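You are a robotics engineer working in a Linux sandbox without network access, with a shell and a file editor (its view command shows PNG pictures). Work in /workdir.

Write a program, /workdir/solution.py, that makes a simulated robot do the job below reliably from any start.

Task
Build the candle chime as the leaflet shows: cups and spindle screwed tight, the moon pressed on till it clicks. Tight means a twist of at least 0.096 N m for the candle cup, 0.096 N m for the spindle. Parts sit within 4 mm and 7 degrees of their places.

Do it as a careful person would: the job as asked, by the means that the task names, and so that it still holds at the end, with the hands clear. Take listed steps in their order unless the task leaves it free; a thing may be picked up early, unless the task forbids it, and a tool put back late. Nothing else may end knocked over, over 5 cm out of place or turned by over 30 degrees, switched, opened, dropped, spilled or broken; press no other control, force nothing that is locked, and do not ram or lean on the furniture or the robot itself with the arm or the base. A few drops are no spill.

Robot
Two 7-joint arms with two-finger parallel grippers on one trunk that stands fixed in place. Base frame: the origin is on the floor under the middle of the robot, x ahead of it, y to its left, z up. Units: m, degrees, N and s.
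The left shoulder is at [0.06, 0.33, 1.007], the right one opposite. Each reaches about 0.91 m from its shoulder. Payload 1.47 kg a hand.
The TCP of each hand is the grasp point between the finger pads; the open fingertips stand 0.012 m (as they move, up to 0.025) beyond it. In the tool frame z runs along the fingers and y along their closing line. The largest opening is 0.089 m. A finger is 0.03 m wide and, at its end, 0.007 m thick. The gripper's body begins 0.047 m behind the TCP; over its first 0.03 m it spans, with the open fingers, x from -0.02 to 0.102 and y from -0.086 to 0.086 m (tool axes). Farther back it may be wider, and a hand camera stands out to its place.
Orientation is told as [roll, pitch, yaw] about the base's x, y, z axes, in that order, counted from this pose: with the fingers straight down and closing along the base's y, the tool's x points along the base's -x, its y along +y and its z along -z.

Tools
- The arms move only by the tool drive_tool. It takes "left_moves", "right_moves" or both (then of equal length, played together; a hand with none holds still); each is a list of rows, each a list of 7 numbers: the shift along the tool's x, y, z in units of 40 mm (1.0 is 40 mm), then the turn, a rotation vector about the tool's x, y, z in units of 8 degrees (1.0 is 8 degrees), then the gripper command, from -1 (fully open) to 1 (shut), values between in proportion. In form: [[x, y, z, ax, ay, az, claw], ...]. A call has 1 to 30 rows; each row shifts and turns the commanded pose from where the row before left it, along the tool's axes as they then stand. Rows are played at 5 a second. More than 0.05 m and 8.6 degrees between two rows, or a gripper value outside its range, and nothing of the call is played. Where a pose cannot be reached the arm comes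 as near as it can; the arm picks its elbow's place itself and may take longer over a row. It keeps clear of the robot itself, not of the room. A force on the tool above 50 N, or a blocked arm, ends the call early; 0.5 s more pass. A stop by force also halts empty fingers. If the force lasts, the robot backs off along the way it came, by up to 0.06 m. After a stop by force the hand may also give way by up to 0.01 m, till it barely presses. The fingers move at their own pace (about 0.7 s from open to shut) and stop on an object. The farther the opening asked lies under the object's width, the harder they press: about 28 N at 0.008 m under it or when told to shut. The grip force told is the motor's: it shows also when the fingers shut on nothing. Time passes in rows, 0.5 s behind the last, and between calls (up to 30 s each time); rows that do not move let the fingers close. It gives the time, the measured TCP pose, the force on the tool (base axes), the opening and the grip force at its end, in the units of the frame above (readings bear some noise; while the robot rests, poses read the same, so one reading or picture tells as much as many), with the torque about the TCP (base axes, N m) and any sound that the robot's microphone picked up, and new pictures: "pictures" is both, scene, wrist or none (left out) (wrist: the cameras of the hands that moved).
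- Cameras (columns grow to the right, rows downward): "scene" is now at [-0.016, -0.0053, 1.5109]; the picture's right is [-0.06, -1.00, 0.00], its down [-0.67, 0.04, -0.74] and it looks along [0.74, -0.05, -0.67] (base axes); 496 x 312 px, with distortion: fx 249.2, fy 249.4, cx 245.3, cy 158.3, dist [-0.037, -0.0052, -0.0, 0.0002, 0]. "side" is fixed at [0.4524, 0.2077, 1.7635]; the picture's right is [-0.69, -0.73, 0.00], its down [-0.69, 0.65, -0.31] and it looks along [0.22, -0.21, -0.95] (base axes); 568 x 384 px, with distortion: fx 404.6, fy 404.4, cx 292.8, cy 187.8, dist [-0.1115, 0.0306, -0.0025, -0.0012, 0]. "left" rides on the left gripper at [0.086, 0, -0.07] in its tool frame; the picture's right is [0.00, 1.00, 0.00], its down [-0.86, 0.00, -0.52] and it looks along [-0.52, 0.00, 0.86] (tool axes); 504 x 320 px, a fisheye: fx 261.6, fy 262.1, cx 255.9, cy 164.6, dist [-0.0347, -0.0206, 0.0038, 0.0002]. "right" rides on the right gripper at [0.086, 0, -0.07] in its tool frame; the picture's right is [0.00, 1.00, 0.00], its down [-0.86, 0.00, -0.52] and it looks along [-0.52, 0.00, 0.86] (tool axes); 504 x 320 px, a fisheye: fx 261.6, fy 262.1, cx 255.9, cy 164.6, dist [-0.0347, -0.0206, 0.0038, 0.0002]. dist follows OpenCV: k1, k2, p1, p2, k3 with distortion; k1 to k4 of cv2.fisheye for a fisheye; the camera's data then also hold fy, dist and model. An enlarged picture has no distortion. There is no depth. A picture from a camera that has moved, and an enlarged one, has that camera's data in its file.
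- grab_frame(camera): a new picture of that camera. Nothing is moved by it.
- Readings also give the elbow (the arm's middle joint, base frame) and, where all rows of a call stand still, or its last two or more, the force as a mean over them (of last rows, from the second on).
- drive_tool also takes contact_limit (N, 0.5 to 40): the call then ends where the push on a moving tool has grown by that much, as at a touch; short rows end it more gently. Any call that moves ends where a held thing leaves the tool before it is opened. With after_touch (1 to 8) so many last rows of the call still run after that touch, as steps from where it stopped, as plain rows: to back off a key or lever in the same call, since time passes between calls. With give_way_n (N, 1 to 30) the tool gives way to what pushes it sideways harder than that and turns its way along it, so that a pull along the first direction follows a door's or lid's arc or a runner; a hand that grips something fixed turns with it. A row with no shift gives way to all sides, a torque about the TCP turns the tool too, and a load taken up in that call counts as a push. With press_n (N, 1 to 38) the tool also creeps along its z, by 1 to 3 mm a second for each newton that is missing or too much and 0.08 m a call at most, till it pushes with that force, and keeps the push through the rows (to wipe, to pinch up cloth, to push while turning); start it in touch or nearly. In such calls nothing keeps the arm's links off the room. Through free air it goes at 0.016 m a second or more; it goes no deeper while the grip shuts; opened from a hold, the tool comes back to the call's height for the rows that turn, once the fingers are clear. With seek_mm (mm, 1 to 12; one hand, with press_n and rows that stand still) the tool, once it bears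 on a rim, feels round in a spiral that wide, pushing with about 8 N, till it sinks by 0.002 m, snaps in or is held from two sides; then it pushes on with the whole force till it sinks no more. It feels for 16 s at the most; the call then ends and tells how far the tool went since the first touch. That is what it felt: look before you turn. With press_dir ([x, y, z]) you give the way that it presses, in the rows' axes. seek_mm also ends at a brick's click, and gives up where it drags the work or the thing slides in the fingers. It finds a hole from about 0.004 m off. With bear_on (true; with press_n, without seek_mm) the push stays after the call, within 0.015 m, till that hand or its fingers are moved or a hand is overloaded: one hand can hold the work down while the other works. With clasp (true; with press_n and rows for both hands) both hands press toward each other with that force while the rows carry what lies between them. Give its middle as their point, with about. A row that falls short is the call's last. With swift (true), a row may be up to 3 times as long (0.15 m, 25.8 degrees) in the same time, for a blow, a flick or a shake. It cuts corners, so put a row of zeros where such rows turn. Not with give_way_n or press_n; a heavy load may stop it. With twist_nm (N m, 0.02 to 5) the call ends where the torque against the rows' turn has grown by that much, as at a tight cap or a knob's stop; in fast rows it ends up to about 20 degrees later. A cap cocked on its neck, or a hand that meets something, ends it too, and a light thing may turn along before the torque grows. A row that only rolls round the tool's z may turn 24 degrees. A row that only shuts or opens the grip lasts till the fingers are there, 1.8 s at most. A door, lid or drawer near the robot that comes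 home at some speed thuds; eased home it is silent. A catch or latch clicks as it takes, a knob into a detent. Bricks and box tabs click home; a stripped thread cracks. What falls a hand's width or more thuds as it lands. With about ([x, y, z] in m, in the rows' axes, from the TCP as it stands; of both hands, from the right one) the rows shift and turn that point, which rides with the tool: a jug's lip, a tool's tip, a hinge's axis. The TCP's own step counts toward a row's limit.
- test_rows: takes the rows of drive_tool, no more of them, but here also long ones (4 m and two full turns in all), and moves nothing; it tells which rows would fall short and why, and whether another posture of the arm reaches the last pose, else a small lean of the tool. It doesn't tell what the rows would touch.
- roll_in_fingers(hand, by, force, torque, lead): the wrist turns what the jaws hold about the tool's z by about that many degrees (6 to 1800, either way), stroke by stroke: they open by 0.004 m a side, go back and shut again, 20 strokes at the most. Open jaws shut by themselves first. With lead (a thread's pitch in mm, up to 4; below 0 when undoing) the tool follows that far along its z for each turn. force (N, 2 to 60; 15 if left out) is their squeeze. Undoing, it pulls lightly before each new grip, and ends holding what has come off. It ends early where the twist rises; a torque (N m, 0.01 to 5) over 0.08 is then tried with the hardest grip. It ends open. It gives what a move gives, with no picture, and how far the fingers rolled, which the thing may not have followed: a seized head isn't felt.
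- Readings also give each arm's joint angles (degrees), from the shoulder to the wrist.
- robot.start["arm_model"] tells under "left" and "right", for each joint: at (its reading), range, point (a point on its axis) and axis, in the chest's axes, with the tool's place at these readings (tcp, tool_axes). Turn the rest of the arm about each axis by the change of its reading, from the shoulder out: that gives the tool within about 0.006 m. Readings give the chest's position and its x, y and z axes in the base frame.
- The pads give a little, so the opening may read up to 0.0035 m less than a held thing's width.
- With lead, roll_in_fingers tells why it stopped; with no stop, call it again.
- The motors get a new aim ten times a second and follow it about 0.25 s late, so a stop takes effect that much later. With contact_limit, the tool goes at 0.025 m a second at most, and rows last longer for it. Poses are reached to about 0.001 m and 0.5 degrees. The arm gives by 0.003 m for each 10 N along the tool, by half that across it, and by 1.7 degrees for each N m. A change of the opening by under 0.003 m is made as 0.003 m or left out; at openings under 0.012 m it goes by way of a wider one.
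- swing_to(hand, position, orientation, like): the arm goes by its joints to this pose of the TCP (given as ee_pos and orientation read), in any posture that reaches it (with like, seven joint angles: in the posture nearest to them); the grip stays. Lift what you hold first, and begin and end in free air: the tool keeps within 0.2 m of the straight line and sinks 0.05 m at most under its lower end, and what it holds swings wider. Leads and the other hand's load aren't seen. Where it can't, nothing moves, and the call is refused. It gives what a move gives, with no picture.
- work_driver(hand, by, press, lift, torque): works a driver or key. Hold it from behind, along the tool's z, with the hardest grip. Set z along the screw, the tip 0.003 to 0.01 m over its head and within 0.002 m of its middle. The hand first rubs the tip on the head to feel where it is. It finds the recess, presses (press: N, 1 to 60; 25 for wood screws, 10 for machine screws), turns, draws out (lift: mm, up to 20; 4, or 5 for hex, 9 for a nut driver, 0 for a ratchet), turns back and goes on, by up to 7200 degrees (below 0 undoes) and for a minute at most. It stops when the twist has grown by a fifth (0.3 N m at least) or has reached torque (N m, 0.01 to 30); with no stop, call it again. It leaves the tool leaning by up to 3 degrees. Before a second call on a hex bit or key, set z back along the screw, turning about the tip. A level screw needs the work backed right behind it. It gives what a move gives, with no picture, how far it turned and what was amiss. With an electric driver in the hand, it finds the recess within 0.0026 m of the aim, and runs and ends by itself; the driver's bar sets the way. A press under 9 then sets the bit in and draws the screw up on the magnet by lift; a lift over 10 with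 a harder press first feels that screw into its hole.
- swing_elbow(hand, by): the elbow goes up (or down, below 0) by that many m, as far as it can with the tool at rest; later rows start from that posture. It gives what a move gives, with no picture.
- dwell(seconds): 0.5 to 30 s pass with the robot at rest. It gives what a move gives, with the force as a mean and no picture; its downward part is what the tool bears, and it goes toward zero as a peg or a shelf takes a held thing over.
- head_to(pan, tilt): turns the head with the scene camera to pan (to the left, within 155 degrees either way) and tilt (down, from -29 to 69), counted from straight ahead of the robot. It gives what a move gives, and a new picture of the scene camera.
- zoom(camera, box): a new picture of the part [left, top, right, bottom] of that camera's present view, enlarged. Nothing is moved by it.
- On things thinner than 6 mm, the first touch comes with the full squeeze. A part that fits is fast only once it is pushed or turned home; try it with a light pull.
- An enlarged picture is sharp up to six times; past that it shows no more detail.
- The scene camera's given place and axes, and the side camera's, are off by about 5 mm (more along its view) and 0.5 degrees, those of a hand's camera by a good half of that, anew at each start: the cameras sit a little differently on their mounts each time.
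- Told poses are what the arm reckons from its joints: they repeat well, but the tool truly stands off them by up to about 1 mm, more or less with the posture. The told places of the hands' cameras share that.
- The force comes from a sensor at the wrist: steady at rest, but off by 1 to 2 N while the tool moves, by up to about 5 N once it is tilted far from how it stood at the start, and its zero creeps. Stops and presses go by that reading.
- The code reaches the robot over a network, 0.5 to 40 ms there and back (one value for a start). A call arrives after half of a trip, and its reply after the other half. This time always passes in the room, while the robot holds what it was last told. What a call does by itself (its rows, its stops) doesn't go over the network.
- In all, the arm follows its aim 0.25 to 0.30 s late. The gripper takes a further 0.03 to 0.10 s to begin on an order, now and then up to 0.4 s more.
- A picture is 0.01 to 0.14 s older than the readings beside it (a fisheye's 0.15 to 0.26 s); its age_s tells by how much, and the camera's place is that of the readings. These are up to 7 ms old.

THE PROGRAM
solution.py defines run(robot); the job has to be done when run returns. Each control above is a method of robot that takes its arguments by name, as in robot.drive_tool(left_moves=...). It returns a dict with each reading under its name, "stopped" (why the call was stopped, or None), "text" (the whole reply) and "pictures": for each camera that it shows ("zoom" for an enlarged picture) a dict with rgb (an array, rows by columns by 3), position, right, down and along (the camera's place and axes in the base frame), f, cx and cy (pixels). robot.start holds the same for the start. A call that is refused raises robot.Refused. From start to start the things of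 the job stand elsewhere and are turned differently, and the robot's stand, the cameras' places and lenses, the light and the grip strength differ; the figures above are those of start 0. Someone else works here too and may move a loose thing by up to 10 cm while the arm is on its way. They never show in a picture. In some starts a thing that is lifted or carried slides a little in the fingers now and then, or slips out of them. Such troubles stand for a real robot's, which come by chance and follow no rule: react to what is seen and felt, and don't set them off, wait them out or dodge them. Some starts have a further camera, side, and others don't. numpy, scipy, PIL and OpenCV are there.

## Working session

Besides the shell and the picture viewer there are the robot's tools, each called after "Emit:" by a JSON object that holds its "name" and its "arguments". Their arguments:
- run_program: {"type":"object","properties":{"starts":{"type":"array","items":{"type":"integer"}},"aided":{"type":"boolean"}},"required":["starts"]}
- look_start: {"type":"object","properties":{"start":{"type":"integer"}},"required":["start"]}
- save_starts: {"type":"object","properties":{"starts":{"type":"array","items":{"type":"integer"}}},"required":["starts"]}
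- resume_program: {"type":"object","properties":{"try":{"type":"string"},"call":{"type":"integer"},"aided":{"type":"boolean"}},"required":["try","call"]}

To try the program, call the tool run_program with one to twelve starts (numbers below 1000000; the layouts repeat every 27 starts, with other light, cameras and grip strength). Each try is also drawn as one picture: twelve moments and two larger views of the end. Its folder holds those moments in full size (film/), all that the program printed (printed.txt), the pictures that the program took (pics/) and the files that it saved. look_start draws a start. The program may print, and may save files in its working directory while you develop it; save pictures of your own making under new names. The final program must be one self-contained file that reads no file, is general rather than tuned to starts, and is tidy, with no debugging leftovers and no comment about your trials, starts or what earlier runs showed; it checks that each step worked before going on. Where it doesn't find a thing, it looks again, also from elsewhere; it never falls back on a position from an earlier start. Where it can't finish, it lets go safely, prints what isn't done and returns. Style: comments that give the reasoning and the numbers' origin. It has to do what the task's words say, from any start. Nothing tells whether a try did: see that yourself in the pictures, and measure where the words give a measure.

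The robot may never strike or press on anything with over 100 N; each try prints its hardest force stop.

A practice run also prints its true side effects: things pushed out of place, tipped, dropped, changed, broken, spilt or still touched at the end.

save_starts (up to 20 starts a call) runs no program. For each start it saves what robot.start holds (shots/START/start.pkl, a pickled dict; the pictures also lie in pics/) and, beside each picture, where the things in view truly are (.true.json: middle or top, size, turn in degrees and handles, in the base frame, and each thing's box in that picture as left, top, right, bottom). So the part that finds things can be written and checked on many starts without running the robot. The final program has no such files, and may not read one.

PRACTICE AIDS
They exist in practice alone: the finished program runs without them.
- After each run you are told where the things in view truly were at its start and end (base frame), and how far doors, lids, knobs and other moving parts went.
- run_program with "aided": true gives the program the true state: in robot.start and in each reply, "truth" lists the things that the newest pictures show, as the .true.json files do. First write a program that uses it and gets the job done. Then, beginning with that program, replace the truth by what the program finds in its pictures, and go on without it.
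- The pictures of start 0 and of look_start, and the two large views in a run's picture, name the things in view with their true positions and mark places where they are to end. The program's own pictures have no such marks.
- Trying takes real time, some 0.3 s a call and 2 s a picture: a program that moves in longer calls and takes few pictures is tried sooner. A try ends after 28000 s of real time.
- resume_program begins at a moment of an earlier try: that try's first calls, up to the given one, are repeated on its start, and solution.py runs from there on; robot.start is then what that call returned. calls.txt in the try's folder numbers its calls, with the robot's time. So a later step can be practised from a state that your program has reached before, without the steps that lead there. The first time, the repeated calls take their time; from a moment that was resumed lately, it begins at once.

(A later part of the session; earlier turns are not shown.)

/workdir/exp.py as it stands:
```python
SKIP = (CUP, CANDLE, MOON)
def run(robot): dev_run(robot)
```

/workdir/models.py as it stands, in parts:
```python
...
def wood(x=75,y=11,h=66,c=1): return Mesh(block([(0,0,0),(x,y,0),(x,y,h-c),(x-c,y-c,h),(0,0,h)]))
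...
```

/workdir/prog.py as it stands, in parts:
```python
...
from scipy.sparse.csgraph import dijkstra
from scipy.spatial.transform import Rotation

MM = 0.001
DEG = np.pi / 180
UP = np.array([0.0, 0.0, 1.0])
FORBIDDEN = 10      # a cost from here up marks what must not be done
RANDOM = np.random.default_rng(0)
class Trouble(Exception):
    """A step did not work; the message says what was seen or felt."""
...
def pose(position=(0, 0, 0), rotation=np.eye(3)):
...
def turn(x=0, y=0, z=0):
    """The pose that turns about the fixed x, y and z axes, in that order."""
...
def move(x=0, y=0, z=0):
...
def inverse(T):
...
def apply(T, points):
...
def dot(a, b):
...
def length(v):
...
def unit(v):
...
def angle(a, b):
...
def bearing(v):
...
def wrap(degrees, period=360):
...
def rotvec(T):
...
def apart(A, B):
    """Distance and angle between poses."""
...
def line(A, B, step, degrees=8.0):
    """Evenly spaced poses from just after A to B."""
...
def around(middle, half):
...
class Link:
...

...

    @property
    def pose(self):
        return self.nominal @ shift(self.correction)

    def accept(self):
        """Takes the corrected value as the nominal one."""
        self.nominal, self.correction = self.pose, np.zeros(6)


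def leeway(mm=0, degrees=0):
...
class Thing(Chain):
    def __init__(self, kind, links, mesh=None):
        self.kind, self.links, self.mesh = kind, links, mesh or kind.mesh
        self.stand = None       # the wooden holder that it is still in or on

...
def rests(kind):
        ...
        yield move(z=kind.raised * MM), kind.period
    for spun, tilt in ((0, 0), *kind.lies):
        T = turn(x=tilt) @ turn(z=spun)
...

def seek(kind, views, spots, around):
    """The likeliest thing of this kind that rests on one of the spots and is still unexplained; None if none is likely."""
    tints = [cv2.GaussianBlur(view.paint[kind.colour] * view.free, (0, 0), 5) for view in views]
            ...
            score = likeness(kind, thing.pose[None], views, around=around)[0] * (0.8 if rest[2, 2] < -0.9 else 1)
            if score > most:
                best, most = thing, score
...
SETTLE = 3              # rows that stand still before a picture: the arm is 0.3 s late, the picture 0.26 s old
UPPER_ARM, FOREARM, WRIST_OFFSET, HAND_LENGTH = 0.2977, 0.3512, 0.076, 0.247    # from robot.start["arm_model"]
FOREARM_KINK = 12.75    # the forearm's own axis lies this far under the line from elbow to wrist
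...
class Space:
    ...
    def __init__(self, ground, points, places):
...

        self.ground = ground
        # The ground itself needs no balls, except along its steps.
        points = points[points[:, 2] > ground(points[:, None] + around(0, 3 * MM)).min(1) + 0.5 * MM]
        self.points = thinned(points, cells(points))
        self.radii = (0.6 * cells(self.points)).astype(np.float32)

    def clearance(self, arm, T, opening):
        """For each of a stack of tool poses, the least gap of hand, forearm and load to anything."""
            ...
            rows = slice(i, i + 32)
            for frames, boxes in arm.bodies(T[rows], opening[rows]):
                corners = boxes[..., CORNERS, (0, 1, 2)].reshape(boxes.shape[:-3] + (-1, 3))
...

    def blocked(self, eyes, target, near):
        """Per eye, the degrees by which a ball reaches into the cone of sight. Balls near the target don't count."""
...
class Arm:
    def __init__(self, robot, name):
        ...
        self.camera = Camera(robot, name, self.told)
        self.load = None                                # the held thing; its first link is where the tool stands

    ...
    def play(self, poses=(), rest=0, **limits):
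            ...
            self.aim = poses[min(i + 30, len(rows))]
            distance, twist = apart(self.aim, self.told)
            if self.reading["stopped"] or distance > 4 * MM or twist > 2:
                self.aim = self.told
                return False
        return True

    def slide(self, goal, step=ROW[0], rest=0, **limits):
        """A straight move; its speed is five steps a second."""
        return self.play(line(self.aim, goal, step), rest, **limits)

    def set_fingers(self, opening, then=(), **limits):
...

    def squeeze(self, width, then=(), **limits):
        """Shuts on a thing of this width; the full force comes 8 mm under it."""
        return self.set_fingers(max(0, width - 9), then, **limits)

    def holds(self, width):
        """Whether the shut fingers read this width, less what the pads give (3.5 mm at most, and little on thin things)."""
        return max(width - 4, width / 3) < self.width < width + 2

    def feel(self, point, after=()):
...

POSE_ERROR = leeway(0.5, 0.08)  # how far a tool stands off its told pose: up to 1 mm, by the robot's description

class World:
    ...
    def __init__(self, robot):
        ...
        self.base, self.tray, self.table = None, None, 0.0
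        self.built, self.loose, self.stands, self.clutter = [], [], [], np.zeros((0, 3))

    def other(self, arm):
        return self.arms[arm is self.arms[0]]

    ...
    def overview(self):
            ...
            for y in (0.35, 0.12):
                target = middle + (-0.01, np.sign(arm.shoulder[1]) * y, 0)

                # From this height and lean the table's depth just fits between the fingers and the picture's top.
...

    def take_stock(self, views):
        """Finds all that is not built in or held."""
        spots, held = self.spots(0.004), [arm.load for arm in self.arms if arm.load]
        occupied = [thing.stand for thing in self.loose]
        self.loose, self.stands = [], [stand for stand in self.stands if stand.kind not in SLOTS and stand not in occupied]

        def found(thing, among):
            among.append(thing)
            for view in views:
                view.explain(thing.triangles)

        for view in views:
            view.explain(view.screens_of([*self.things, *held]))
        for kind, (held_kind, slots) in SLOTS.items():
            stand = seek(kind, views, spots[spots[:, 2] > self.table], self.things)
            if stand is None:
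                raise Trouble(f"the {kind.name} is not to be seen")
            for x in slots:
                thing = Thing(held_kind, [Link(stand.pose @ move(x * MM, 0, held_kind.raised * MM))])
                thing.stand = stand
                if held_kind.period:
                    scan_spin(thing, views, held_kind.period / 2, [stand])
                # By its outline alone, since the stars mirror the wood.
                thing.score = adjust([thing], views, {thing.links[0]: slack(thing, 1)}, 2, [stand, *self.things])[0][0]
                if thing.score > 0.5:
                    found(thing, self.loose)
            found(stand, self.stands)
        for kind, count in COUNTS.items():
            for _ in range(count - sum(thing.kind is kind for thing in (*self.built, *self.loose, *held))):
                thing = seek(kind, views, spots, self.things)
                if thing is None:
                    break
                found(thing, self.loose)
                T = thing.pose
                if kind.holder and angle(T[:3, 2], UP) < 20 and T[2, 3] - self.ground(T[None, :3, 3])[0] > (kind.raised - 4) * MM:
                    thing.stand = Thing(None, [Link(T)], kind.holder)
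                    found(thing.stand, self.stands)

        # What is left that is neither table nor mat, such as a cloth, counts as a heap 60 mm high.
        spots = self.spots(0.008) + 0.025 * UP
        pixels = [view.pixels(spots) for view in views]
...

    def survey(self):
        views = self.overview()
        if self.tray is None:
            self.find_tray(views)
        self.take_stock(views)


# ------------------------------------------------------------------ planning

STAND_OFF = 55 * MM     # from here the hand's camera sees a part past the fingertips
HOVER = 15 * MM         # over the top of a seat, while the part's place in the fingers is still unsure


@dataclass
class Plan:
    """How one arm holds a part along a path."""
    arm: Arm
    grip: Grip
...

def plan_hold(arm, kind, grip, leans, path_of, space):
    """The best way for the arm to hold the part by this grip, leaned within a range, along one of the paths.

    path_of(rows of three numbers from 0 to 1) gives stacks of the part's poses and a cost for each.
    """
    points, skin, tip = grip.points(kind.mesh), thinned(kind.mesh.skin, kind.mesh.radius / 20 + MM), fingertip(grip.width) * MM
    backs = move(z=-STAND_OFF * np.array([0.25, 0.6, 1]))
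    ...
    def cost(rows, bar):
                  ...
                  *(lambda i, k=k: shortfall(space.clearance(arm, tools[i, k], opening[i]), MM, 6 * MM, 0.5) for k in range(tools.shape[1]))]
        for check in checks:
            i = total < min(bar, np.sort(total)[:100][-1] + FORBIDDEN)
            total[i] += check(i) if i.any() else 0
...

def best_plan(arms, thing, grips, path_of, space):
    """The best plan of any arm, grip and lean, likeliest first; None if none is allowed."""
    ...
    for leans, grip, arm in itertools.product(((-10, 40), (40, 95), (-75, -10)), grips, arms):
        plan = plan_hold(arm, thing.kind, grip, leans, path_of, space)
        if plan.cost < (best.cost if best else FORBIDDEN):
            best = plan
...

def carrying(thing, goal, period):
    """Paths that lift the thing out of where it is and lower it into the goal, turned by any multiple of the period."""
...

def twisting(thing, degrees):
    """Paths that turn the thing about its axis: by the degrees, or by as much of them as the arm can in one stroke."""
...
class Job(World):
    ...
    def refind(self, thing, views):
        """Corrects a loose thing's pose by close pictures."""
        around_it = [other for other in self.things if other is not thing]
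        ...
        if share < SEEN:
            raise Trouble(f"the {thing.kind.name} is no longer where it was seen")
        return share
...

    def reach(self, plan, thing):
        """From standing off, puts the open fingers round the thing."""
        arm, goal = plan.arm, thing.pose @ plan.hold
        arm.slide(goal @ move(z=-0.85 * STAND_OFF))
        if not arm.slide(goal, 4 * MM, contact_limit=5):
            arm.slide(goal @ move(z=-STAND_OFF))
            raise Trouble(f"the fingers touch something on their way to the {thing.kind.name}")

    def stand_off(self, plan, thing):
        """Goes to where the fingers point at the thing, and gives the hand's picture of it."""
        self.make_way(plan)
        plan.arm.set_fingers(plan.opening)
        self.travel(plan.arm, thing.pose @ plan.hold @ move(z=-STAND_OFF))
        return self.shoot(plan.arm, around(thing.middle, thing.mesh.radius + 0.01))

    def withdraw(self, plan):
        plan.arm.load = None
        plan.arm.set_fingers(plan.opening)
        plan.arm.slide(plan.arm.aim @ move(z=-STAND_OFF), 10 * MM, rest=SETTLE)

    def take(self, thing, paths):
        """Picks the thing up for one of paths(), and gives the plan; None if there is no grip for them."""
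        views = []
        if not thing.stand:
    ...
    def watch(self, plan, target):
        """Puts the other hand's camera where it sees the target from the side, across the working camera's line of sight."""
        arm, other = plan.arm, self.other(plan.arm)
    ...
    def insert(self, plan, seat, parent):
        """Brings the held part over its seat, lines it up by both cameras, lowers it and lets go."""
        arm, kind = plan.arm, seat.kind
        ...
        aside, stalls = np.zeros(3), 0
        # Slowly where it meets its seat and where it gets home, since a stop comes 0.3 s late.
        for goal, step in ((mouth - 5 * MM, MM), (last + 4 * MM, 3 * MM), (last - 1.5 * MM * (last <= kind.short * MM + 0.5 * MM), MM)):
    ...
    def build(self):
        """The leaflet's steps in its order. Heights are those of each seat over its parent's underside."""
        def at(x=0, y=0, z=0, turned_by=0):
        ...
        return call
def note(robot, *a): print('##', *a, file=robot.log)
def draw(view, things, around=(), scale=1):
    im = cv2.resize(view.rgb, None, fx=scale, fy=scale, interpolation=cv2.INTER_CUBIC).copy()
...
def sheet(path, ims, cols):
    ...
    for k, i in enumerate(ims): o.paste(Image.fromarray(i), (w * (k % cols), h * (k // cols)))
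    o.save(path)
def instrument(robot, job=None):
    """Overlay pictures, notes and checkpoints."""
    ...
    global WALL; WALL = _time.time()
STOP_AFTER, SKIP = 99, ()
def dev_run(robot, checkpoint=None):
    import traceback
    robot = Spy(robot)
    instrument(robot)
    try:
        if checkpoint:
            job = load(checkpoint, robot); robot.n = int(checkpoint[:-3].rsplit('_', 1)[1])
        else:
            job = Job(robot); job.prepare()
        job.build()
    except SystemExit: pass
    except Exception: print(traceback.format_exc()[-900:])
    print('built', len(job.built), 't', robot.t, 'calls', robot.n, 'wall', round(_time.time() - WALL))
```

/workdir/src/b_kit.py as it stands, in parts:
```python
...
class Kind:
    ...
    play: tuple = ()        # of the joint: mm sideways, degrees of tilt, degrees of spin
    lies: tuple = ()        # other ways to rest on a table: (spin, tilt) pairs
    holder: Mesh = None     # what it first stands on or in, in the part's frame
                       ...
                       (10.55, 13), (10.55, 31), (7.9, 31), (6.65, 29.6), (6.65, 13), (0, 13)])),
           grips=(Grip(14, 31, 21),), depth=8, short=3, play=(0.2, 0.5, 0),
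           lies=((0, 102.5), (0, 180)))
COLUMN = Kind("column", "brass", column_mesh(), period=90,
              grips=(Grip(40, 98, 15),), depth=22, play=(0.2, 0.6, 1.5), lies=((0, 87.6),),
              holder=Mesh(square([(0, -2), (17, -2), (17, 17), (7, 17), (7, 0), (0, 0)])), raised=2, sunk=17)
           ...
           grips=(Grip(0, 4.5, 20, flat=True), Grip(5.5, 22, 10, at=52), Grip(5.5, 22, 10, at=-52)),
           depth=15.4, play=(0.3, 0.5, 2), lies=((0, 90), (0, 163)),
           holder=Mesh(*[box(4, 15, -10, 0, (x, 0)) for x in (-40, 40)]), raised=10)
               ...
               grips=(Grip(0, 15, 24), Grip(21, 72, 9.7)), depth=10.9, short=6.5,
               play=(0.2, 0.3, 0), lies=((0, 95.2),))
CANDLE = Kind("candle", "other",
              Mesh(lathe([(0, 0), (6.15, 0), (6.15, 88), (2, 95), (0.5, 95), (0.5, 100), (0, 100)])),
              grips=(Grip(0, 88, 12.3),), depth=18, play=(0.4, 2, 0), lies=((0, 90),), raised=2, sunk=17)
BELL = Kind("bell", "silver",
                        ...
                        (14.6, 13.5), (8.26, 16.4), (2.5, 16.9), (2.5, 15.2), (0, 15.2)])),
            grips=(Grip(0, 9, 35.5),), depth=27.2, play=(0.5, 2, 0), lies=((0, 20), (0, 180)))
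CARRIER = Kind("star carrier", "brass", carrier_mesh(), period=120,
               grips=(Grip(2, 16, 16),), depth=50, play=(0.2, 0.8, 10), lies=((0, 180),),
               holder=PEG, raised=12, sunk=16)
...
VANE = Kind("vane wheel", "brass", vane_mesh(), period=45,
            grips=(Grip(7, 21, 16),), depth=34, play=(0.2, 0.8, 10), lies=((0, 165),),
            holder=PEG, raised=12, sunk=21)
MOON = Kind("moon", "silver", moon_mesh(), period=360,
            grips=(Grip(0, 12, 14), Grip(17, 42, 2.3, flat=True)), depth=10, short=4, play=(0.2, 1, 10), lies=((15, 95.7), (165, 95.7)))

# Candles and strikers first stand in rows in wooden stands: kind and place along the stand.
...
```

View /workdir/o.png

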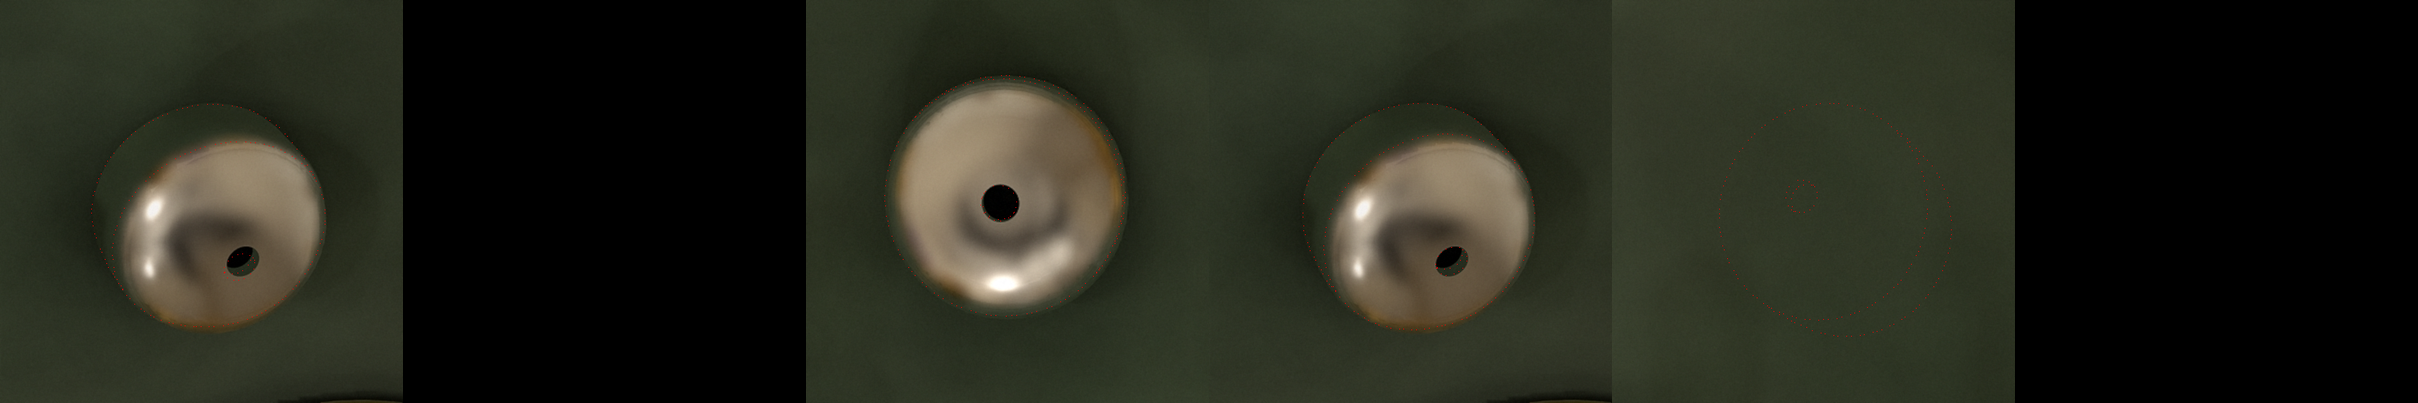

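```bash
cd /workdir; cp -r src src_v4; python - <<'EOF'
def sub(p, *pairs):
    s=open(p).read()
    for a,b in pairs:
        assert s.count(a)==1, (p, a, s.count(a))
        s=s.replace(a,b)
    open(p,'w').write(s)

sub('src/b_kit.py',
 ("    lies: tuple = ()        # other ways to rest on a table: (spin, tilt) pairs", "    lies: tuple = ((0, 0),)  # its ways to rest on a table: (spin, tilt) pairs"),
 ("grips=(Grip(14, 31, 21),), depth=8, short=3, play=(0.2, 0.5, 0),\n           lies=((0, 102.5), (0, 180)))", "grips=(Grip(14, 31, 21), Grip(0, 9.5, 19)), depth=8, short=3, play=(0.2, 0.5, 0),\n           lies=((0, 0), (0, 102.5), (0, 180)))"),
 ("lies=((0, 87.6),),", "lies=((0, 0), (0, 87.6)),"),
 ("lies=((0, 90), (0, 163)),", "lies=((0, 0), (0, 90), (0, 163)),"),
 ("lies=((0, 95.2),))", "lies=((0, 0), (0, 95.2)))"),
 ("lies=((0, 90),), raised=2", "lies=((0, 0), (0, 90)), raised=2"),
 ("lies=((0, 20), (0, 180)))", "lies=((0, 0), (0, 20), (0, 180)))"),
 ("lies=((0, 180),),", "lies=((0, 0), (0, 180)),"),
 ("lies=((0, 165),),", "lies=((0, 0), (0, 165)),"),
 ("play=(0.2, 1, 10), lies=((15, 95.7), (165, 95.7)))", "play=(0.2, 1, 10),\n            lies=((15, 95.7), (165, 95.7), (0, 0)))"),
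)
sub('src/c_vision.py',
 ("    for spun, tilt in ((0, 0), *kind.lies):", "    for spun, tilt in kind.lies:"),
 ("        self.stand = None       # the wooden holder that it is still in or on", "        self.sunk = 0           # mm that it must rise along its axis to be out of what it stands in or on"),
 ("def seek(kind, views, spots, around):\n    \"\"\"The likeliest thing of this kind that rests on one of the spots and is still unexplained; None if none is likely.\"\"\"",
  "def seek(kind, views, spots, around, refuted=()):\n    \"\"\"The likeliest thing of this kind that rests on one of the spots and is still unexplained; None if none is likely.\n\n    A match counts less where a closer look has refuted one before.\n    \"\"\""),
 ("            if score > most:", "            score *= 0.7 ** sum(other.kind is kind and length(other.middle - thing.middle) < 0.01 for other in refuted)\n            if score > most:"),
)
sub('src/d_arm.py',
 ("        self.load = None                                # the held thing; its first link is where the tool stands",
  "        self.plan = None                                # set while the fingers are round a part\n        self.load = None                                # the carried thing; its first link is where the tool stands"),
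 ("            distance, twist = apart(self.aim, self.told)\n            if self.reading[\"stopped\"] or distance > 4 * MM or twist > 2:\n                self.aim = self.told\n                return False\n",
  "            distance, twist = apart(self.aim, self.told)\n            short = self.reading[\"stopped\"] or distance > 4 * MM or twist > 2\n            if short:\n                self.aim = self.told\n            if self.load and not self.holds:\n                kind, self.load = self.load.kind, None\n                raise Trouble(f\"the {kind.name} has left the fingers\")\n            if short:\n                return False\n"),
 ('''    def squeeze(self, width, then=(), **limits):
        """Shuts on a thing of this width; the full force comes 8 mm under it."""
        return self.set_fingers(max(0, width - 9), then, **limits)

    def holds(self, width):
        """Whether the shut fingers read this width, less what the pads give (3.5 mm at most, and little on thin things)."""
        return max(width - 4, width / 3) < self.width < width + 2
''','''    def reach(self, plan, thing):
        """From standing off, puts the open fingers round the thing."""
        self.plan, goal = plan, thing.pose @ plan.hold
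        self.slide(goal @ move(z=-0.85 * STAND_OFF))
        if not self.slide(goal, 4 * MM, contact_limit=5):
            raise Trouble(f"the fingers are stopped on their way to the {thing.kind.name}")

    def squeeze(self, then=(), **limits):
        """Shuts the fingers on the part; the full force comes 8 mm under its width."""
        self.set_fingers(max(0, self.plan.grip.width - 9), then, **limits)
        if not self.holds:
            raise Trouble(f"the fingers shut to {self.width:.0f} mm instead of {self.plan.grip.width:.0f}")

    def carry(self, kind):
        """Counts the part as riding with the tool. It can slip about the middle of where the pads bear."""
        pads = pose(apply(inverse(self.plan.hold), self.plan.centre[None])[0])
        self.load = Thing(kind, [Link(self.told), Link(pads), Link(inverse(self.plan.hold @ pads))])

    def withdraw(self):
        """Opens the fingers and draws them back from the part."""
        opening, self.plan, self.load = self.plan.opening, None, None
        self.set_fingers(opening, line(self.aim, self.aim @ move(z=-STAND_OFF), 10 * MM), rest=SETTLE)
'''),
 ('''    @property
    def in_hand(self):''','''    @property
    def holds(self):
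        """Whether the fingers read the planned width, less what the pads give (3.5 mm at most; little on thin things)."""
        width = self.plan.grip.width
        return max(width - 4, width / 3) < self.width < width + 2

    @property
    def in_hand(self):'''),
 ("UPPER_ARM, FOREARM,", "STAND_OFF = 55 * MM     # from here the hand's camera sees a part past the fingertips\nUPPER_ARM, FOREARM,"),
 ('''    def blocked(self, eyes''','''    def room(self, points):
        """The gap from each point to the nearest ball."""
        return self.tree.query(points)[0] - self.radii.max(initial=0)

    def blocked(self, eyes'''),
 ("        self.radii = (0.6 * cells(self.points)).astype(np.float32)\n", "        self.radii, self.tree = (0.6 * cells(self.points)).astype(np.float32), KDTree(self.points)\n"),
 ('''        """The gap from each point to the nearest ball."""
        return self.tree.query(points)[0] - self.radii.max(initial=0)''','''        """The gap from each point to the nearest ball."""
        distance, nearest = self.tree.query(points)
        return distance - self.radii[nearest]'''),
)
sub('src/a_geometry.py', ("from scipy.spatial.transform", "from scipy.spatial import KDTree\nfrom scipy.spatial.transform"))
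sub('src/f_plan.py',
 ("STAND_OFF = 55 * MM     # from here the hand's camera sees a part past the fingertips\n", ""),
 ("def plan_hold(arm, kind, grip, leans, path_of, space):", "def plan_hold(arm, kind, grip, leans, path_of, space, rival=None):"),
 ("stacks of the part's poses and a cost for each.\n", "stacks of the part's poses and a cost for each.\n    The rival, a Space in the part's frame, is the other hand while that holds the part too.\n"),
 ("        for check in checks:\n", """        if rival:
            checks[1:1] = [lambda i, back=back, width=width: shortfall((gaps(hold[i] @ back, hand_boxes(width[i]), rival.points)
                                                                        - rival.radii).min(1), MM, 6 * MM)
                           for back, width in ((np.eye(4), 0 * opening + grip.width), (np.eye(4), opening), (backs[1], opening))]
        for check in checks:
"""),
 ("def best_plan(arms, thing, grips, path_of, space):", "def best_plan(arms, thing, grips, path_of, space, rival=None):"),
 ("plan_hold(arm, thing.kind, grip, leans, path_of, space)\n        if", "plan_hold(arm, thing.kind, grip, leans, path_of, space, rival)\n        if"),
)
s=open('src/f_plan.py').read()
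a=s.index("def carrying("); b=s.index("def twisting(")
s=s[:a]+'''def lifting(thing):
    """The path that lifts the thing out of where it is."""
    start = thing.pose
    path = pose(np.outer((0, 0.5, 1), start[:3, 2] if thing.sunk else UP) * (thing.sunk * MM + HOVER)) @ start
    return lambda u: (np.repeat(path[None], len(u), 0), np.zeros(len(u)))


def lowering(seat):
    """Paths that lower a part into the seat, turned in any way that looks the same."""
    kind, period = seat.kind, seat.kind.period

    def path_of(u):
        spins = 360 * u[:, 0] - 180
        if 0 < period < 360:
            spins = period * np.floor(spins / period)
        # A part that has no such way may go on turned all the same, at the price of turning it right later.
        price = np.minimum(abs(spins) / 5, 1 + abs(spins) / 180) * (period == 360)
        # Where the hand can't follow it all the way, a part may be let go a little early; it then slides home.
        early = u[:, 1] * min(0.3 * kind.depth, 6) * (not kind.short)
        heights = np.stack([kind.depth + HOVER / MM + 0 * early, (kind.depth + kind.short) / 2 + early, kind.short + early], 1)
        return seat.home @ turn(z=spins[:, None]) @ move(z=heights * MM), price + early / 4
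    return path_of


def carrying(thing, seat):
    """Paths that lift the thing and lower it into the seat."""
    def path_of(u):
        (up, _), (down, cost) = lifting(thing)(u), lowering(seat)(u)
        return np.concatenate([up, down], 1), cost
    return path_of


'''+s[b:]+'''

def ease(arm, tools, opening, space, wanted):
    """What it costs the arm to be at each tool pose, and stood off from it, with the wanted gap to everything."""
    total = 0.3 * (apart(tools, arm.home)[1] / 120) ** 2
    for T in (tools, tools @ move(z=-STAND_OFF)):
        total += shortfall(-arm.strain(T), -0.9, 0, 2)
        i = total < 3 * FORBIDDEN
        total[i] += shortfall(space.clearance(arm, T[i], opening, laden=False), wanted / 4, wanted)
    return total


def rival_of(plan):
    """The hand of a plan, shut, open and on its way back, in the part's frame."""
    hands = [(plan.hold @ move(z=-back), hand_boxes(width))
             for back, width in ((0, plan.grip.width), (0, plan.opening), (0.02, plan.opening))]
    return Space(None, filling(hands, 3 * MM), [plan.centre])


def meeting(plans, kind, middle, space):
    """Where in the air, over the table near its middle, two hands can both hold the part; None if nowhere."""
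    def part(rows):
        return pose(rows[:, :3]) @ turn(*rows[:, 3:].T) @ pose(-kind.mesh.middle)

    def cost(rows, _):
        # Low, so that a slip is no long fall; and each arm on its own side, so that the forearms don't cross.
        total = 3 * (rows[:, 2] - middle[2]) + shortfall(space.room(rows[:, :3]) - kind.mesh.radius, 0.01, 0.04)
        spread = sum(np.sign(plan.arm.shoulder[1]) * plan.arm.links(part(rows) @ plan.hold)[1][:, 1] for plan in plans)
        total += shortfall(spread, 0.2, 0.4)
        return total + sum(ease(plan.arm, part(rows) @ plan.hold, plan.opening, space, 0.03) for plan in plans)

    rows, value = search(cost, np.r_[middle + (-0.13, -0.3, 0.08), -180, -90, -180],
                         np.r_[middle + (0.05, 0.3, 0.35), 180, 90, 180], first=5000, rounds=14)
    return part(rows[None])[0] if value < FORBIDDEN else None
'''
open('src/f_plan.py','w').write(s)
sub('src/d_arm.py',
 ("    def clearance(self, arm, T, opening):", "    def clearance(self, arm, T, opening, laden=True):"),
 ("in arm.bodies(T[rows], opening[rows]):", "in arm.bodies(T[rows], opening[rows])[:2 + laden]:"),
 ("""        self.ground = ground
        # The ground itself needs no balls, except along its steps.
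        points = points[points[:, 2] > ground(points[:, None] + around(0, 3 * MM)).min(1) + 0.5 * MM]
""","""        self.ground = ground or (lambda p: np.full(p.shape[:-1], -1.0))
        # The ground itself needs no balls, except along its steps.
        points = points[points[:, 2] > self.ground(points[:, None] + around(0, 3 * MM)).min(1) + 0.5 * MM]
"""),
)
s=open('src/e_world.py').read()
a=s.index("    def take_stock("); b=s.index("        # What is left that is neither")
s=s[:a]+'''    def take_stock(self, views):
        """Finds all that is not built in. What is still seen where it was needs no search."""
        def there(thing):
            others = [other for other in self.things if other is not thing]
            return likeness(thing.kind, thing.pose[None], views, 2, others)[0] > LIKELY

        def explain(thing):
            for view in views:
                view.explain(thing.triangles)

        def found(thing, among):
            among.append(thing)
            explain(thing)

        spots, slotted = self.spots(0.004), [kind for kind, _ in SLOTS.values()]
        self.stands = [stand for stand in self.stands if stand.kind is None or there(stand)]
        self.loose = [thing for thing in self.loose if thing.sunk and thing.kind not in slotted or not thing.sunk and there(thing)]
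        for view in views:
            view.explain(view.screens_of([thing for thing in self.things if thing.kind not in SLOTS]))
        for kind, (held_kind, slots) in SLOTS.items():
            stand = next((stand for stand in self.stands if stand.kind is kind), None)
            if stand is None:
                stand = seek(kind, views, spots[spots[:, 2] > self.table], self.things)
                if stand is None:
                    raise Trouble(f"the {kind.name} is not to be seen")
                self.stands.append(stand)
            for x in slots:
                thing = Thing(held_kind, [Link(stand.pose @ move(x * MM, 0, held_kind.raised * MM))])
                thing.sunk = held_kind.sunk
                if held_kind.period:
                    scan_spin(thing, views, held_kind.period / 2, [stand])
                # By its outline alone, since the stars mirror the wood.
                thing.score = adjust([thing], views, {thing.links[0]: slack(thing, 1)}, 2, self.things)[0][0]
                if thing.score > 0.5:
                    found(thing, self.loose)
            explain(stand)
        for kind, count in COUNTS.items():
            for _ in range(count - sum(thing.kind is kind for thing in self.things)):
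                thing = seek(kind, views, spots, self.things, self.refuted)
                if thing is None:
                    break
                found(thing, self.loose)
                T = thing.pose
                if kind.holder and angle(T[:3, 2], UP) < 20 and T[2, 3] - self.ground(T[None, :3, 3])[0] > (kind.raised - 4) * MM:
                    thing.sunk = kind.sunk
                    found(Thing(None, [Link(T)], kind.holder), self.stands)

'''+s[b:]
a=s.index("    def survey(")
s=s[:a]+'''    def survey(self):
        """Looks over the whole table, unless nothing unforeseen has happened since the last time."""
        if self.surveyed:
            return
        views = self.overview()
        if self.tray is None:
            self.find_tray(views)
        # The base stands loose too: it may have been pushed a little, or moved by 10 cm.
        base, link = self.base, self.base.links[0]
        if locate(base, views, leeway((4, 4, 0), (0, 0, 3)), self.built) < SEEN:
            locate(base, views, leeway((110, 110, 0)))
            scan_spin(base, views, 45, self.built)
            if locate(base, views, leeway((4, 4, 0), (0, 0, 3)), self.built) < SEEN:
                raise Trouble("the base is not to be seen")
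        self.take_stock(views)
        self.surveyed = True
'''
s=s.replace("        base, link = self.base, self.base.links[0]\n","        base = self.base\n")
open('src/e_world.py','w').write(s)
sub('src/e_world.py',
 ("np.zeros((0, 3))\n\n    def other", "np.zeros((0, 3))\n        self.surveyed, self.refuted = False, []\n\n    def other"),
 ("POSE_ERROR = leeway", "SEEN = 0.3      # the least share of a thing's outline on edges for it to count as there; a mirroring bell gives 0.4\nPOSE_ERROR = leeway"),
 ("                target = middle + (-0.01, np.sign(arm.shoulder[1]) * y, 0)\n", "                # A little elsewhere each time, so that what was hidden once comes into view.\n                target = middle + (-0.01, np.sign(arm.shoulder[1]) * (y + RANDOM.uniform(-0.08, 0.04) * bool(self.tray)), 0)\n"),
)
EOF
cat > src/g_job.py <<'EOF'


# ----------------------------------------------------------------------- job

TRIES = 5               # of each step
GIVE = 0.15 * MM        # how far the arm gives sideways for each newton
TIGHT = 0.16            # N m: the 0.096 that is asked, and three times the torque reading's noise
SNUG = 0.09             # N m: well over that noise, and what the fingers can still give on a thin shaft
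PITCH = 1 * MM
HARDEST_PRESS = 34      # N: a push fit takes 30 at the most


class Seat(Thing):
    """A part as it sits on its parent; the place is given in the parent's frame (mm)."""

    def __init__(self, kind, parent, x=0, y=0, z=0, turned_by=0):
        self.parent, self.place, self.tried = parent, move(x * MM, y * MM, z * MM) @ turn(z=turned_by), False
        super().__init__(kind, [*parent.links, Link(self.place)])

    @property
    def home(self):
        return self.parent.pose @ self.place

    @property
    def height(self):
        """How far it is short of home."""
        return (inverse(self.home) @ self.pose)[2, 3]

    @property
    def spun(self):
        return bearing((inverse(self.home) @ self.pose)[:3, 0])

    def set(self, height, spun=0):
        self.links[-1].nominal, self.links[-1].correction = self.place @ move(z=height) @ turn(z=spun), np.zeros(6)


class Job(World):

    # ---- looking

    def picture(self, arm, thing, margin=0.01):
        return self.shoot(arm, around(thing.middle, thing.mesh.radius + margin))

    def look_at(self, arm, thing, down=35, margin=0.01):
        """A close picture of the thing, from so many degrees off straight down."""
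        def wish(T, eye):
            return ((angle(eye - thing.middle, UP) - down) / 15) ** 2 + 15 * length(eye - thing.middle)

        space = self.space([thing.middle], arm)
        self.travel(arm, self.viewpoint(arm, thing.middle, space, wish, near=thing.mesh.radius + 3 * MM))
        return self.picture(arm, thing, margin)

    def refind(self, thing, views):
        """Corrects a loose thing's pose by close pictures."""
        others = [other for other in self.things if other is not thing]
        share = locate(thing, views, slack(thing, 4), others)
        note(self.robot, 'refind', thing.kind.name, round(share, 2), thing.middle / MM, 'tilt', round(angle(thing.pose[:3, 2], UP), 1), views=views, things=[thing])
        if share < SEEN:
            self.loose.remove(thing)
            self.refuted.append(thing)
            raise Trouble(f"the {thing.kind.name} is no longer where it was seen")

    def measure(self, top, views, holder=None):
        """Corrects the poses of a built part and of all that it stands on, and of the holder's load, by close pictures.

        The first view's hand counts as standing where it is told, so that the result is good for that hand's moves.
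        """
        stack = [thing for thing in [self.base, *self.built] if top and thing.links[-1] in top.links]
        others = [thing for thing in self.things if thing not in stack]
        leeways = {thing.links[-1]: leeway((side, side, 0.5), (tilt, tilt, spun))
                   for thing in stack[1:] for side, tilt, spun in [thing.kind.play]}
        leeways[self.base.links[0]] = leeway((2, 2, 0.5), (0.1, 0.1, 1))
        leeways.update({view.links[0]: 1.5 * POSE_ERROR for view in views[1:]})
        held = [holder.load] if holder else []
        for load in held:
            load.links[0] = next(view for view in views if holder.camera.mount in view.links).links[0]
            # The pads hold it in their middle and along their plane; it can slide and turn in that plane.
            for mm, degrees in ((3, 8), (15, 30)):
                slips = {load.links[1]: leeway((mm, 0.3, mm), (1, degrees, 1)),
                         load.links[2]: leeway(0, (0, 0, degrees / 2 * bool(load.kind.period)))}
                blur = scan(load, views, slips, self.things)
                if adjust(held, views, slips, 1.5 * blur, self.things)[0][0] > 0.5:
                    break
            leeways.update(slips)
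        shares = np.array(adjust(stack + held, views, leeways, 8, others))
        self.base.links[0].accept()
        note(self.robot, 'measure', {t.kind.name[:6]: (round(float(s), 2), int(n)) for t, (s, n) in zip(stack + held, shares)}, 'base', self.base.pose[:3, 3] / MM, round(bearing(self.base.pose[:3, 0]), 1), *[('held', (l.links[1].correction / leeway(1, 1)).round(1), round(l.links[2].correction[5] / DEG, 1)) for l in held], 'obs', [(v.links[0].correction[:3] / MM).round(1) for v in views[1:]], views=views, things=stack + held)
        if stack and shares[:len(stack)].prod(1).sum() <= SEEN * shares[:len(stack), 1].sum():
            raise Trouble(f"the {top.kind.name} is no longer where it was seen")
        if held and shares[-1, 0] < SEEN:
            raise Trouble(f"the {held[0].kind.name} is not seen between the fingers")

    def occupant(self, seat, views):
        """The part that the pictures show in the seat, home or part of the way; None if they show none."""
        self.measure(seat.parent, views)
        others = [thing for thing in self.things if thing is not seat]
        best, most = None, SEEN
        for height in (seat.height, *np.arange(0, seat.kind.depth + 4, 6) * MM):
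            thing = Thing(seat.kind, [Link(seat.pose @ move(z=height - seat.height))])
            share = locate(thing, views, slack(thing, 4), others)
            if share > most:
                best, most = thing, share
            if most > 0.5:
                break
        off = inverse(seat.home) @ (best or seat).pose
        note(self.robot, 'check', seat.kind.name, round(most, 2), off[:3, 3] / MM, rotvec(off) / DEG, views=views, things=[best or seat])
        return best

    @staticmethod
    def sits(thing, seat, short):
        """Whether the thing is in the seat, or at most so many mm short of it; within three quarters of the task's bounds."""
        if thing is None:
            return False
        off = inverse(seat.home) @ thing.pose
        x, y, z = (apply(off, thing.mesh.middle[None] * UP)[0] - thing.mesh.middle * UP) / MM
        return np.hypot(x, y) < 3 and -3 < z < short + 2 and angle(off[:3, 2], UP) < 5

    def glance(self, arm, seat):
        """The seat's occupant, seen from where the hands are."""
        return self.occupant(seat, [self.picture(each, seat, 0.015) for each in (arm, self.other(arm))])

    def inspect(self, seat):
        """The seat's occupant, seen from two new places."""
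        return self.occupant(seat, [self.look_at(arm, seat, RANDOM.uniform(45, 75), 0.03) for arm in self.arms])

    # ---- gripping

    def plan(self, thing, path_of, grips=None, arms=None, rival=None):
        ends = path_of(np.full((1, 3), 0.5))[0][0, [0, -1]]
        space = self.space(apply(ends, thing.mesh.middle[None])[:, 0], without=[thing])
        plan = best_plan(arms or self.arms, thing, grips or thing.kind.grips, path_of, space, rival)
        note(self.robot, 'plan', thing.kind.name, plan=plan)
        return plan

    def plans_for(self, thing, seat):
        """One plan that takes the thing to the seat; else two, with a meeting in the air between them; else none."""
        direct = self.plan(thing, carrying(thing, seat))
        if direct and direct.cost < 6:
            return [direct]
        for grip, arm in itertools.product(thing.kind.grips, self.nearest_first(thing)):
            giver = self.plan(thing, lifting(thing), [grip], [arm])
            taker = giver and self.plan(thing, lowering(seat), arms=[self.other(arm)], rival=rival_of(giver))
            if taker and (direct is None or max(giver.cost, taker.cost) + 2 < direct.cost):
                middle = self.tray.pose[:3, 3]
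                place = meeting([giver, taker], thing.kind, middle, self.space([middle + 0.2 * UP], without=[thing]))
                if place is not None:
                    giver.path, taker.path = np.r_[giver.path, place[None]], np.r_[place[None], taker.path]
                    return [giver, taker]
        return [direct] if direct else []

    def nearest_first(self, thing):
        return sorted(self.arms, key=lambda arm: length(thing.middle - arm.shoulder))

    def make_way(self, arm, tools, opening):
        """Sends the other hand home if it is near where this one is to go."""
        other = self.other(arm)
        space = Space(None, filling(other.bodies(other.aim, other.width)), tools[:1, :3, 3])
        if space.clearance(arm, tools, opening).min() < 0.04:
            self.go_home(other)

    def stand_off(self, plan, thing):
        """Goes to where the open fingers point at the thing, and gives the hand's picture of it."""
        if not self.other(plan.arm).load:
            self.make_way(plan.arm, plan.tools, plan.opening)
        plan.arm.set_fingers(plan.opening)
        self.travel(plan.arm, thing.pose @ plan.hold @ move(z=-STAND_OFF))
        return self.picture(plan.arm, thing)

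    def pick(self, thing, seat):
        """Picks the thing up for the seat, and gives the plans; none if there is no grip for that."""
        views = []
        if not thing.sunk:
            views.append(self.look_at(self.nearest_first(thing)[0], thing))
            self.refind(thing, views)
        for _ in range(3):
            plans = self.plans_for(thing, seat)
            if not plans:
                return plans
            plan, arm = plans[0], plans[0].arm
            views.insert(0, self.stand_off(plan, thing))
            self.refind(thing, views)
            if length(thing.skin - apply(plan.path[0], thing.mesh.skin)).max() < 3 * MM:
                break
        # Should the grip fail, it is not known where the thing is.
        self.loose.remove(thing)
        arm.reach(plan, thing)
        arm.squeeze()
        arm.carry(thing.kind)
        arm.slide(pose(plan.path[2, :3, 3] - plan.path[0, :3, 3]) @ arm.aim, 6 * MM)
        return plans

    def hand_over(self, giver, taker):
        """Passes the part from one hand to the other."""
        load = giver.arm.load
        self.make_way(giver.arm, giver.tools, giver.opening)
        self.travel(giver.arm, giver.path[-1] @ giver.hold)
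        load.links[0] = Link(giver.arm.told)
        self.measure(None, [self.stand_off(taker, load), self.picture(giver.arm, load)], giver.arm)
        self.measure(None, [self.stand_off(taker, load), self.picture(giver.arm, load)], giver.arm)
        taker.arm.reach(taker, load)
        taker.arm.squeeze()
        giver.arm.withdraw()
        taker.arm.carry(load.kind)

    def fetch(self, seat):
        """Gets a part for the seat into a hand that can bring it there, and gives that hand's plan."""
        # Out of a row the nearest comes first: the far seats are served first, and they need the most lean.
        things = sorted((thing for thing in self.loose if thing.kind is seat.kind),
                        key=lambda thing: thing.middle[0] if thing.sunk else length(thing.middle - seat.middle))
        if not things:
            raise Trouble(f"no {seat.kind.name} is to be seen")
        for thing in things:
            plans = self.pick(thing, seat)
            if len(plans) == 2:
                self.hand_over(*plans)
            if plans:
                return plans[-1]
        raise Trouble(f"no hand can get at a {seat.kind.name}")

    def set_down(self, arm):
        """Lays the load on a free place of the mat."""
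        kind, hold, opening = arm.load.kind, inverse(arm.in_hand), arm.plan.opening
        ways = np.array([T for T, _ in rests(kind)][bool(kind.holder):])
        self.go_home(self.other(arm))
        space = self.space([self.tray.pose[:3, 3]], arm)

        def part(rows):
            x, y, fall, yaw, way = rows.T
            return self.tray.pose @ move(x, y, fall) @ turn(z=yaw) @ ways[np.minimum(way, len(ways) - 1).astype(int)]

        def cost(rows, _):
            T = part(rows)
            room = np.min([space.room(point) for point in apply(T, kind.mesh.skin[::len(kind.mesh.skin) // 30]).swapaxes(0, 1)], 0)
            return (rows[:, 2] / (4 * MM) + np.floor(rows[:, 4]) + shortfall(room, 5 * MM, 35 * MM, 3)
                    + ease(arm, T @ hold, opening, space, 5 * MM))

        x, y = TRAY_HALF - 0.04
        goal = part(search(cost, (-x, -y, 0, -180, 0), (x, y, 0.08, 180, len(ways)), first=3000)[0][None])[0] @ hold
        self.travel(arm, move(z=2 * HOVER) @ goal, rest=0)
        arm.slide(goal, 3 * MM, contact_limit=3)
        arm.withdraw()

    def free_hands(self):
        for arm in sorted(self.arms, key=lambda arm: bool(arm.load)):
            if arm.load:
                self.set_down(arm)
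            elif arm.plan:
                arm.withdraw()

    # ---- joining

    def watch(self, plan, target):
        """Puts the other hand's camera where it sees the target from the side, across the working camera's line of sight."""
        arm, other = plan.arm, self.other(plan.arm)
        tools = plan.tools[[-5, -3, -1]]    # over the seat, in it, and drawn back
        sight = unit((tools[0] @ arm.camera.pose)[:3, 3] - target)

        def wish(T, eye):
            return 3 * dot(unit(eye - target), sight) ** 2 + ((angle(eye - target, UP) - 62) / 18) ** 2 + 12 * length(eye - target)

        space = self.space([target], other, extra=[filling(arm.bodies(T, plan.opening)[:2]) for T in tools])
        self.travel(other, self.viewpoint(other, target, space, wish, near=0.022), rest=0)

    def insert(self, plan, seat):
        """Brings the held part over its seat, lines it up by both cameras, lowers it and lets go."""
        arm, kind = plan.arm, seat.kind
        end = inverse(seat.home) @ plan.path[-1]
        spun, last, mouth = bearing(end[:3, 0]), end[2, 3], kind.depth * MM
        joint = (seat.home @ move(z=mouth))[:3, 3]

        def tool(height):
            return seat.home @ turn(z=spun) @ move(z=height) @ inverse(arm.in_hand)

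        def height():
            return (inverse(seat.home) @ arm.told @ arm.in_hand)[2, 3]

        def measure():
            points = np.concatenate([around(joint, 0.03), apply(arm.told @ arm.in_hand, kind.mesh.skin[::10])])
            self.measure(seat.parent, [self.shoot(each, points) for each in (arm, self.other(arm))], arm)

        def lower():
            """Slowly where it meets its seat and where it gets home, since a stop comes 0.3 s late."""
            free, aside, stalls = arm.feel(joint)[0], np.zeros(3), 0
            bottom = last - 1.5 * MM * (last < (kind.short + 0.5) * MM)
            for goal, step in ((max(mouth - 5 * MM, bottom), MM), (last + 4 * MM, 3 * MM), (bottom, MM)):
                while height() > goal + MM and not arm.slide(pose(aside) @ tool(goal), step, contact_limit=3):
                    if height() < last + 1.5 * MM:
                        return True
                    # A chamfer pushes it toward the middle; the arm follows by as much as it has given.
                    force = arm.feel(joint)[0] - free
                    note(self.robot, 'stall', round(height() / MM, 1), force)
                    aside, stalls = aside + force * GIVE * (1, 1, 0), stalls + 1
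                    if stalls > 4:
                        return False
            return True

        self.watch(plan, joint + 5 * MM * UP)
        self.travel(arm, tool(mouth + HOVER))
        seat.tried = True
        seat.set(kind.short * MM, spun * (kind.period == 360))
        for _ in range(3):
            measure()
            arm.slide(tool(mouth + 3 * MM), 4 * MM, rest=SETTLE)
            measure()
            if lower():
                note(self.robot, 'seated', round(height() / MM, 1), round(last / MM, 1))
                return arm.withdraw()
            arm.slide(move(z=mouth + HOVER - height()) @ arm.aim, 3 * MM, rest=SETTLE)
        raise Trouble(f"the {kind.name} does not go into its seat")

    def fit(self, seat):
        """Fetches a part and puts it into the seat. After a slip it may have fallen in, wholly or in part."""
        kind = seat.kind
        thing = self.inspect(seat) if seat.tried else None
        if not self.sits(thing, seat, kind.short):
            seat.tried = False
            if thing:
                thing.sunk = kind.depth
                self.loose.append(thing)
            self.survey()
            plan = self.fetch(seat)
            self.insert(plan, seat)
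            if not self.sits(self.glance(plan.arm, seat), seat, kind.short):
                raise Trouble(f"the {kind.name} is not seen in its seat")
        self.built.append(seat)

    def grasp(self, seat, degrees, grips=None):
        """Puts a hand's fingers round a built part so that they can turn it that way; gives the hand and how far it can."""
        self.survey()
        plan = self.plan(seat, twisting(seat, degrees), grips)
        if plan is None:
            raise Trouble(f"no hand can turn the {seat.kind.name}")
        self.measure(seat, [self.stand_off(plan, seat)])
        plan.arm.reach(plan, seat)
        return plan.arm, bearing((inverse(plan.path[0]) @ plan.path[-1])[:3, 0])

    def screw(self, seat):
        """Screws the part down by its widest grip; a long thread first by whichever grip allows the longest strokes."""
        kind = seat.kind
        if seat.height > 4 * PITCH:
            self.strokes(seat, kind.grips, SNUG)[0].withdraw()
        arm, tight = self.strokes(seat, kind.grips[:1], TIGHT)
        if tight and seat.parent is not self.base:
            # The twist has taken the column to the end of its play of about 7 degrees: back to the middle.
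            arm.play([seat.pose @ turn(z=4) @ inverse(seat.pose) @ arm.aim], rest=1)
        arm.withdraw()
        thing = self.glance(arm, seat)
        if not (tight and self.sits(thing, seat, 0)):
            thing = self.inspect(seat)
        if not (tight and self.sits(thing, seat, 0)):
            seat.set((inverse(seat.home) @ (thing or seat).pose)[2, 3])
            raise Trouble(f"the {kind.name} is not screwed home")

    def strokes(self, seat, grips, enough):
        """Turns the part clockwise, stroke by stroke, till the twist is enough; gives the hand and whether it got so."""
        arm, sweep = self.grasp(seat, -1000, grips)
        sweep, hold, axis = abs(sweep), arm.plan.hold, seat.pose[:3, 3]

        def turned():
            return -bearing((inverse(seat.pose) @ arm.aim @ inverse(hold))[:3, 0])

        def arc(end):
            """From where the tool is to that angle. It follows the thread, and presses on it by up to 1 N."""
            angles = np.linspace(turned(), end, int(abs(end - turned()) / ROW[1]) + 2)[1:]
            return seat.pose @ turn(z=-angles) @ move(z=-(PITCH / 360 + 0.3 * MM / sweep) * angles) @ hold

        free = np.mean([arm.feel(axis)[1] for _ in range(2)], 0)
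        for _ in range(int(360 * (seat.height / PITCH + 1.5) / sweep) + 1):
            arm.aim, twists = arm.told, []
            arm.squeeze(arc(sweep), twist_nm=SNUG)
            # Where the twist has stopped the stroke, it goes on in small steps, each felt at rest.
            for _ in range(int(sweep)):
                if turned() > sweep - 2:
                    break
                twists.append((arm.feel(axis, arc(turned() + 2.5))[1] - free)[2])
                note(self.robot, 'twist', round(turned()), round(twists[-1], 3))
                if twists[-1] > enough:
                    seat.set(0)
                    return arm, True
                if len(twists) >= 3 and max(twists[-3:]) < SNUG / 2:
                    arm.play(arc(sweep), twist_nm=SNUG)
                    twists = []
            note(self.robot, 'stroke', round(turned()), 'z', round((inverse(seat.home) @ arm.told @ inverse(hold))[2, 3] / MM, 1))
            seat.links[-1].nominal = seat.links[-1].nominal @ move(z=-np.clip(seat.height, 0, PITCH * sweep / 360))
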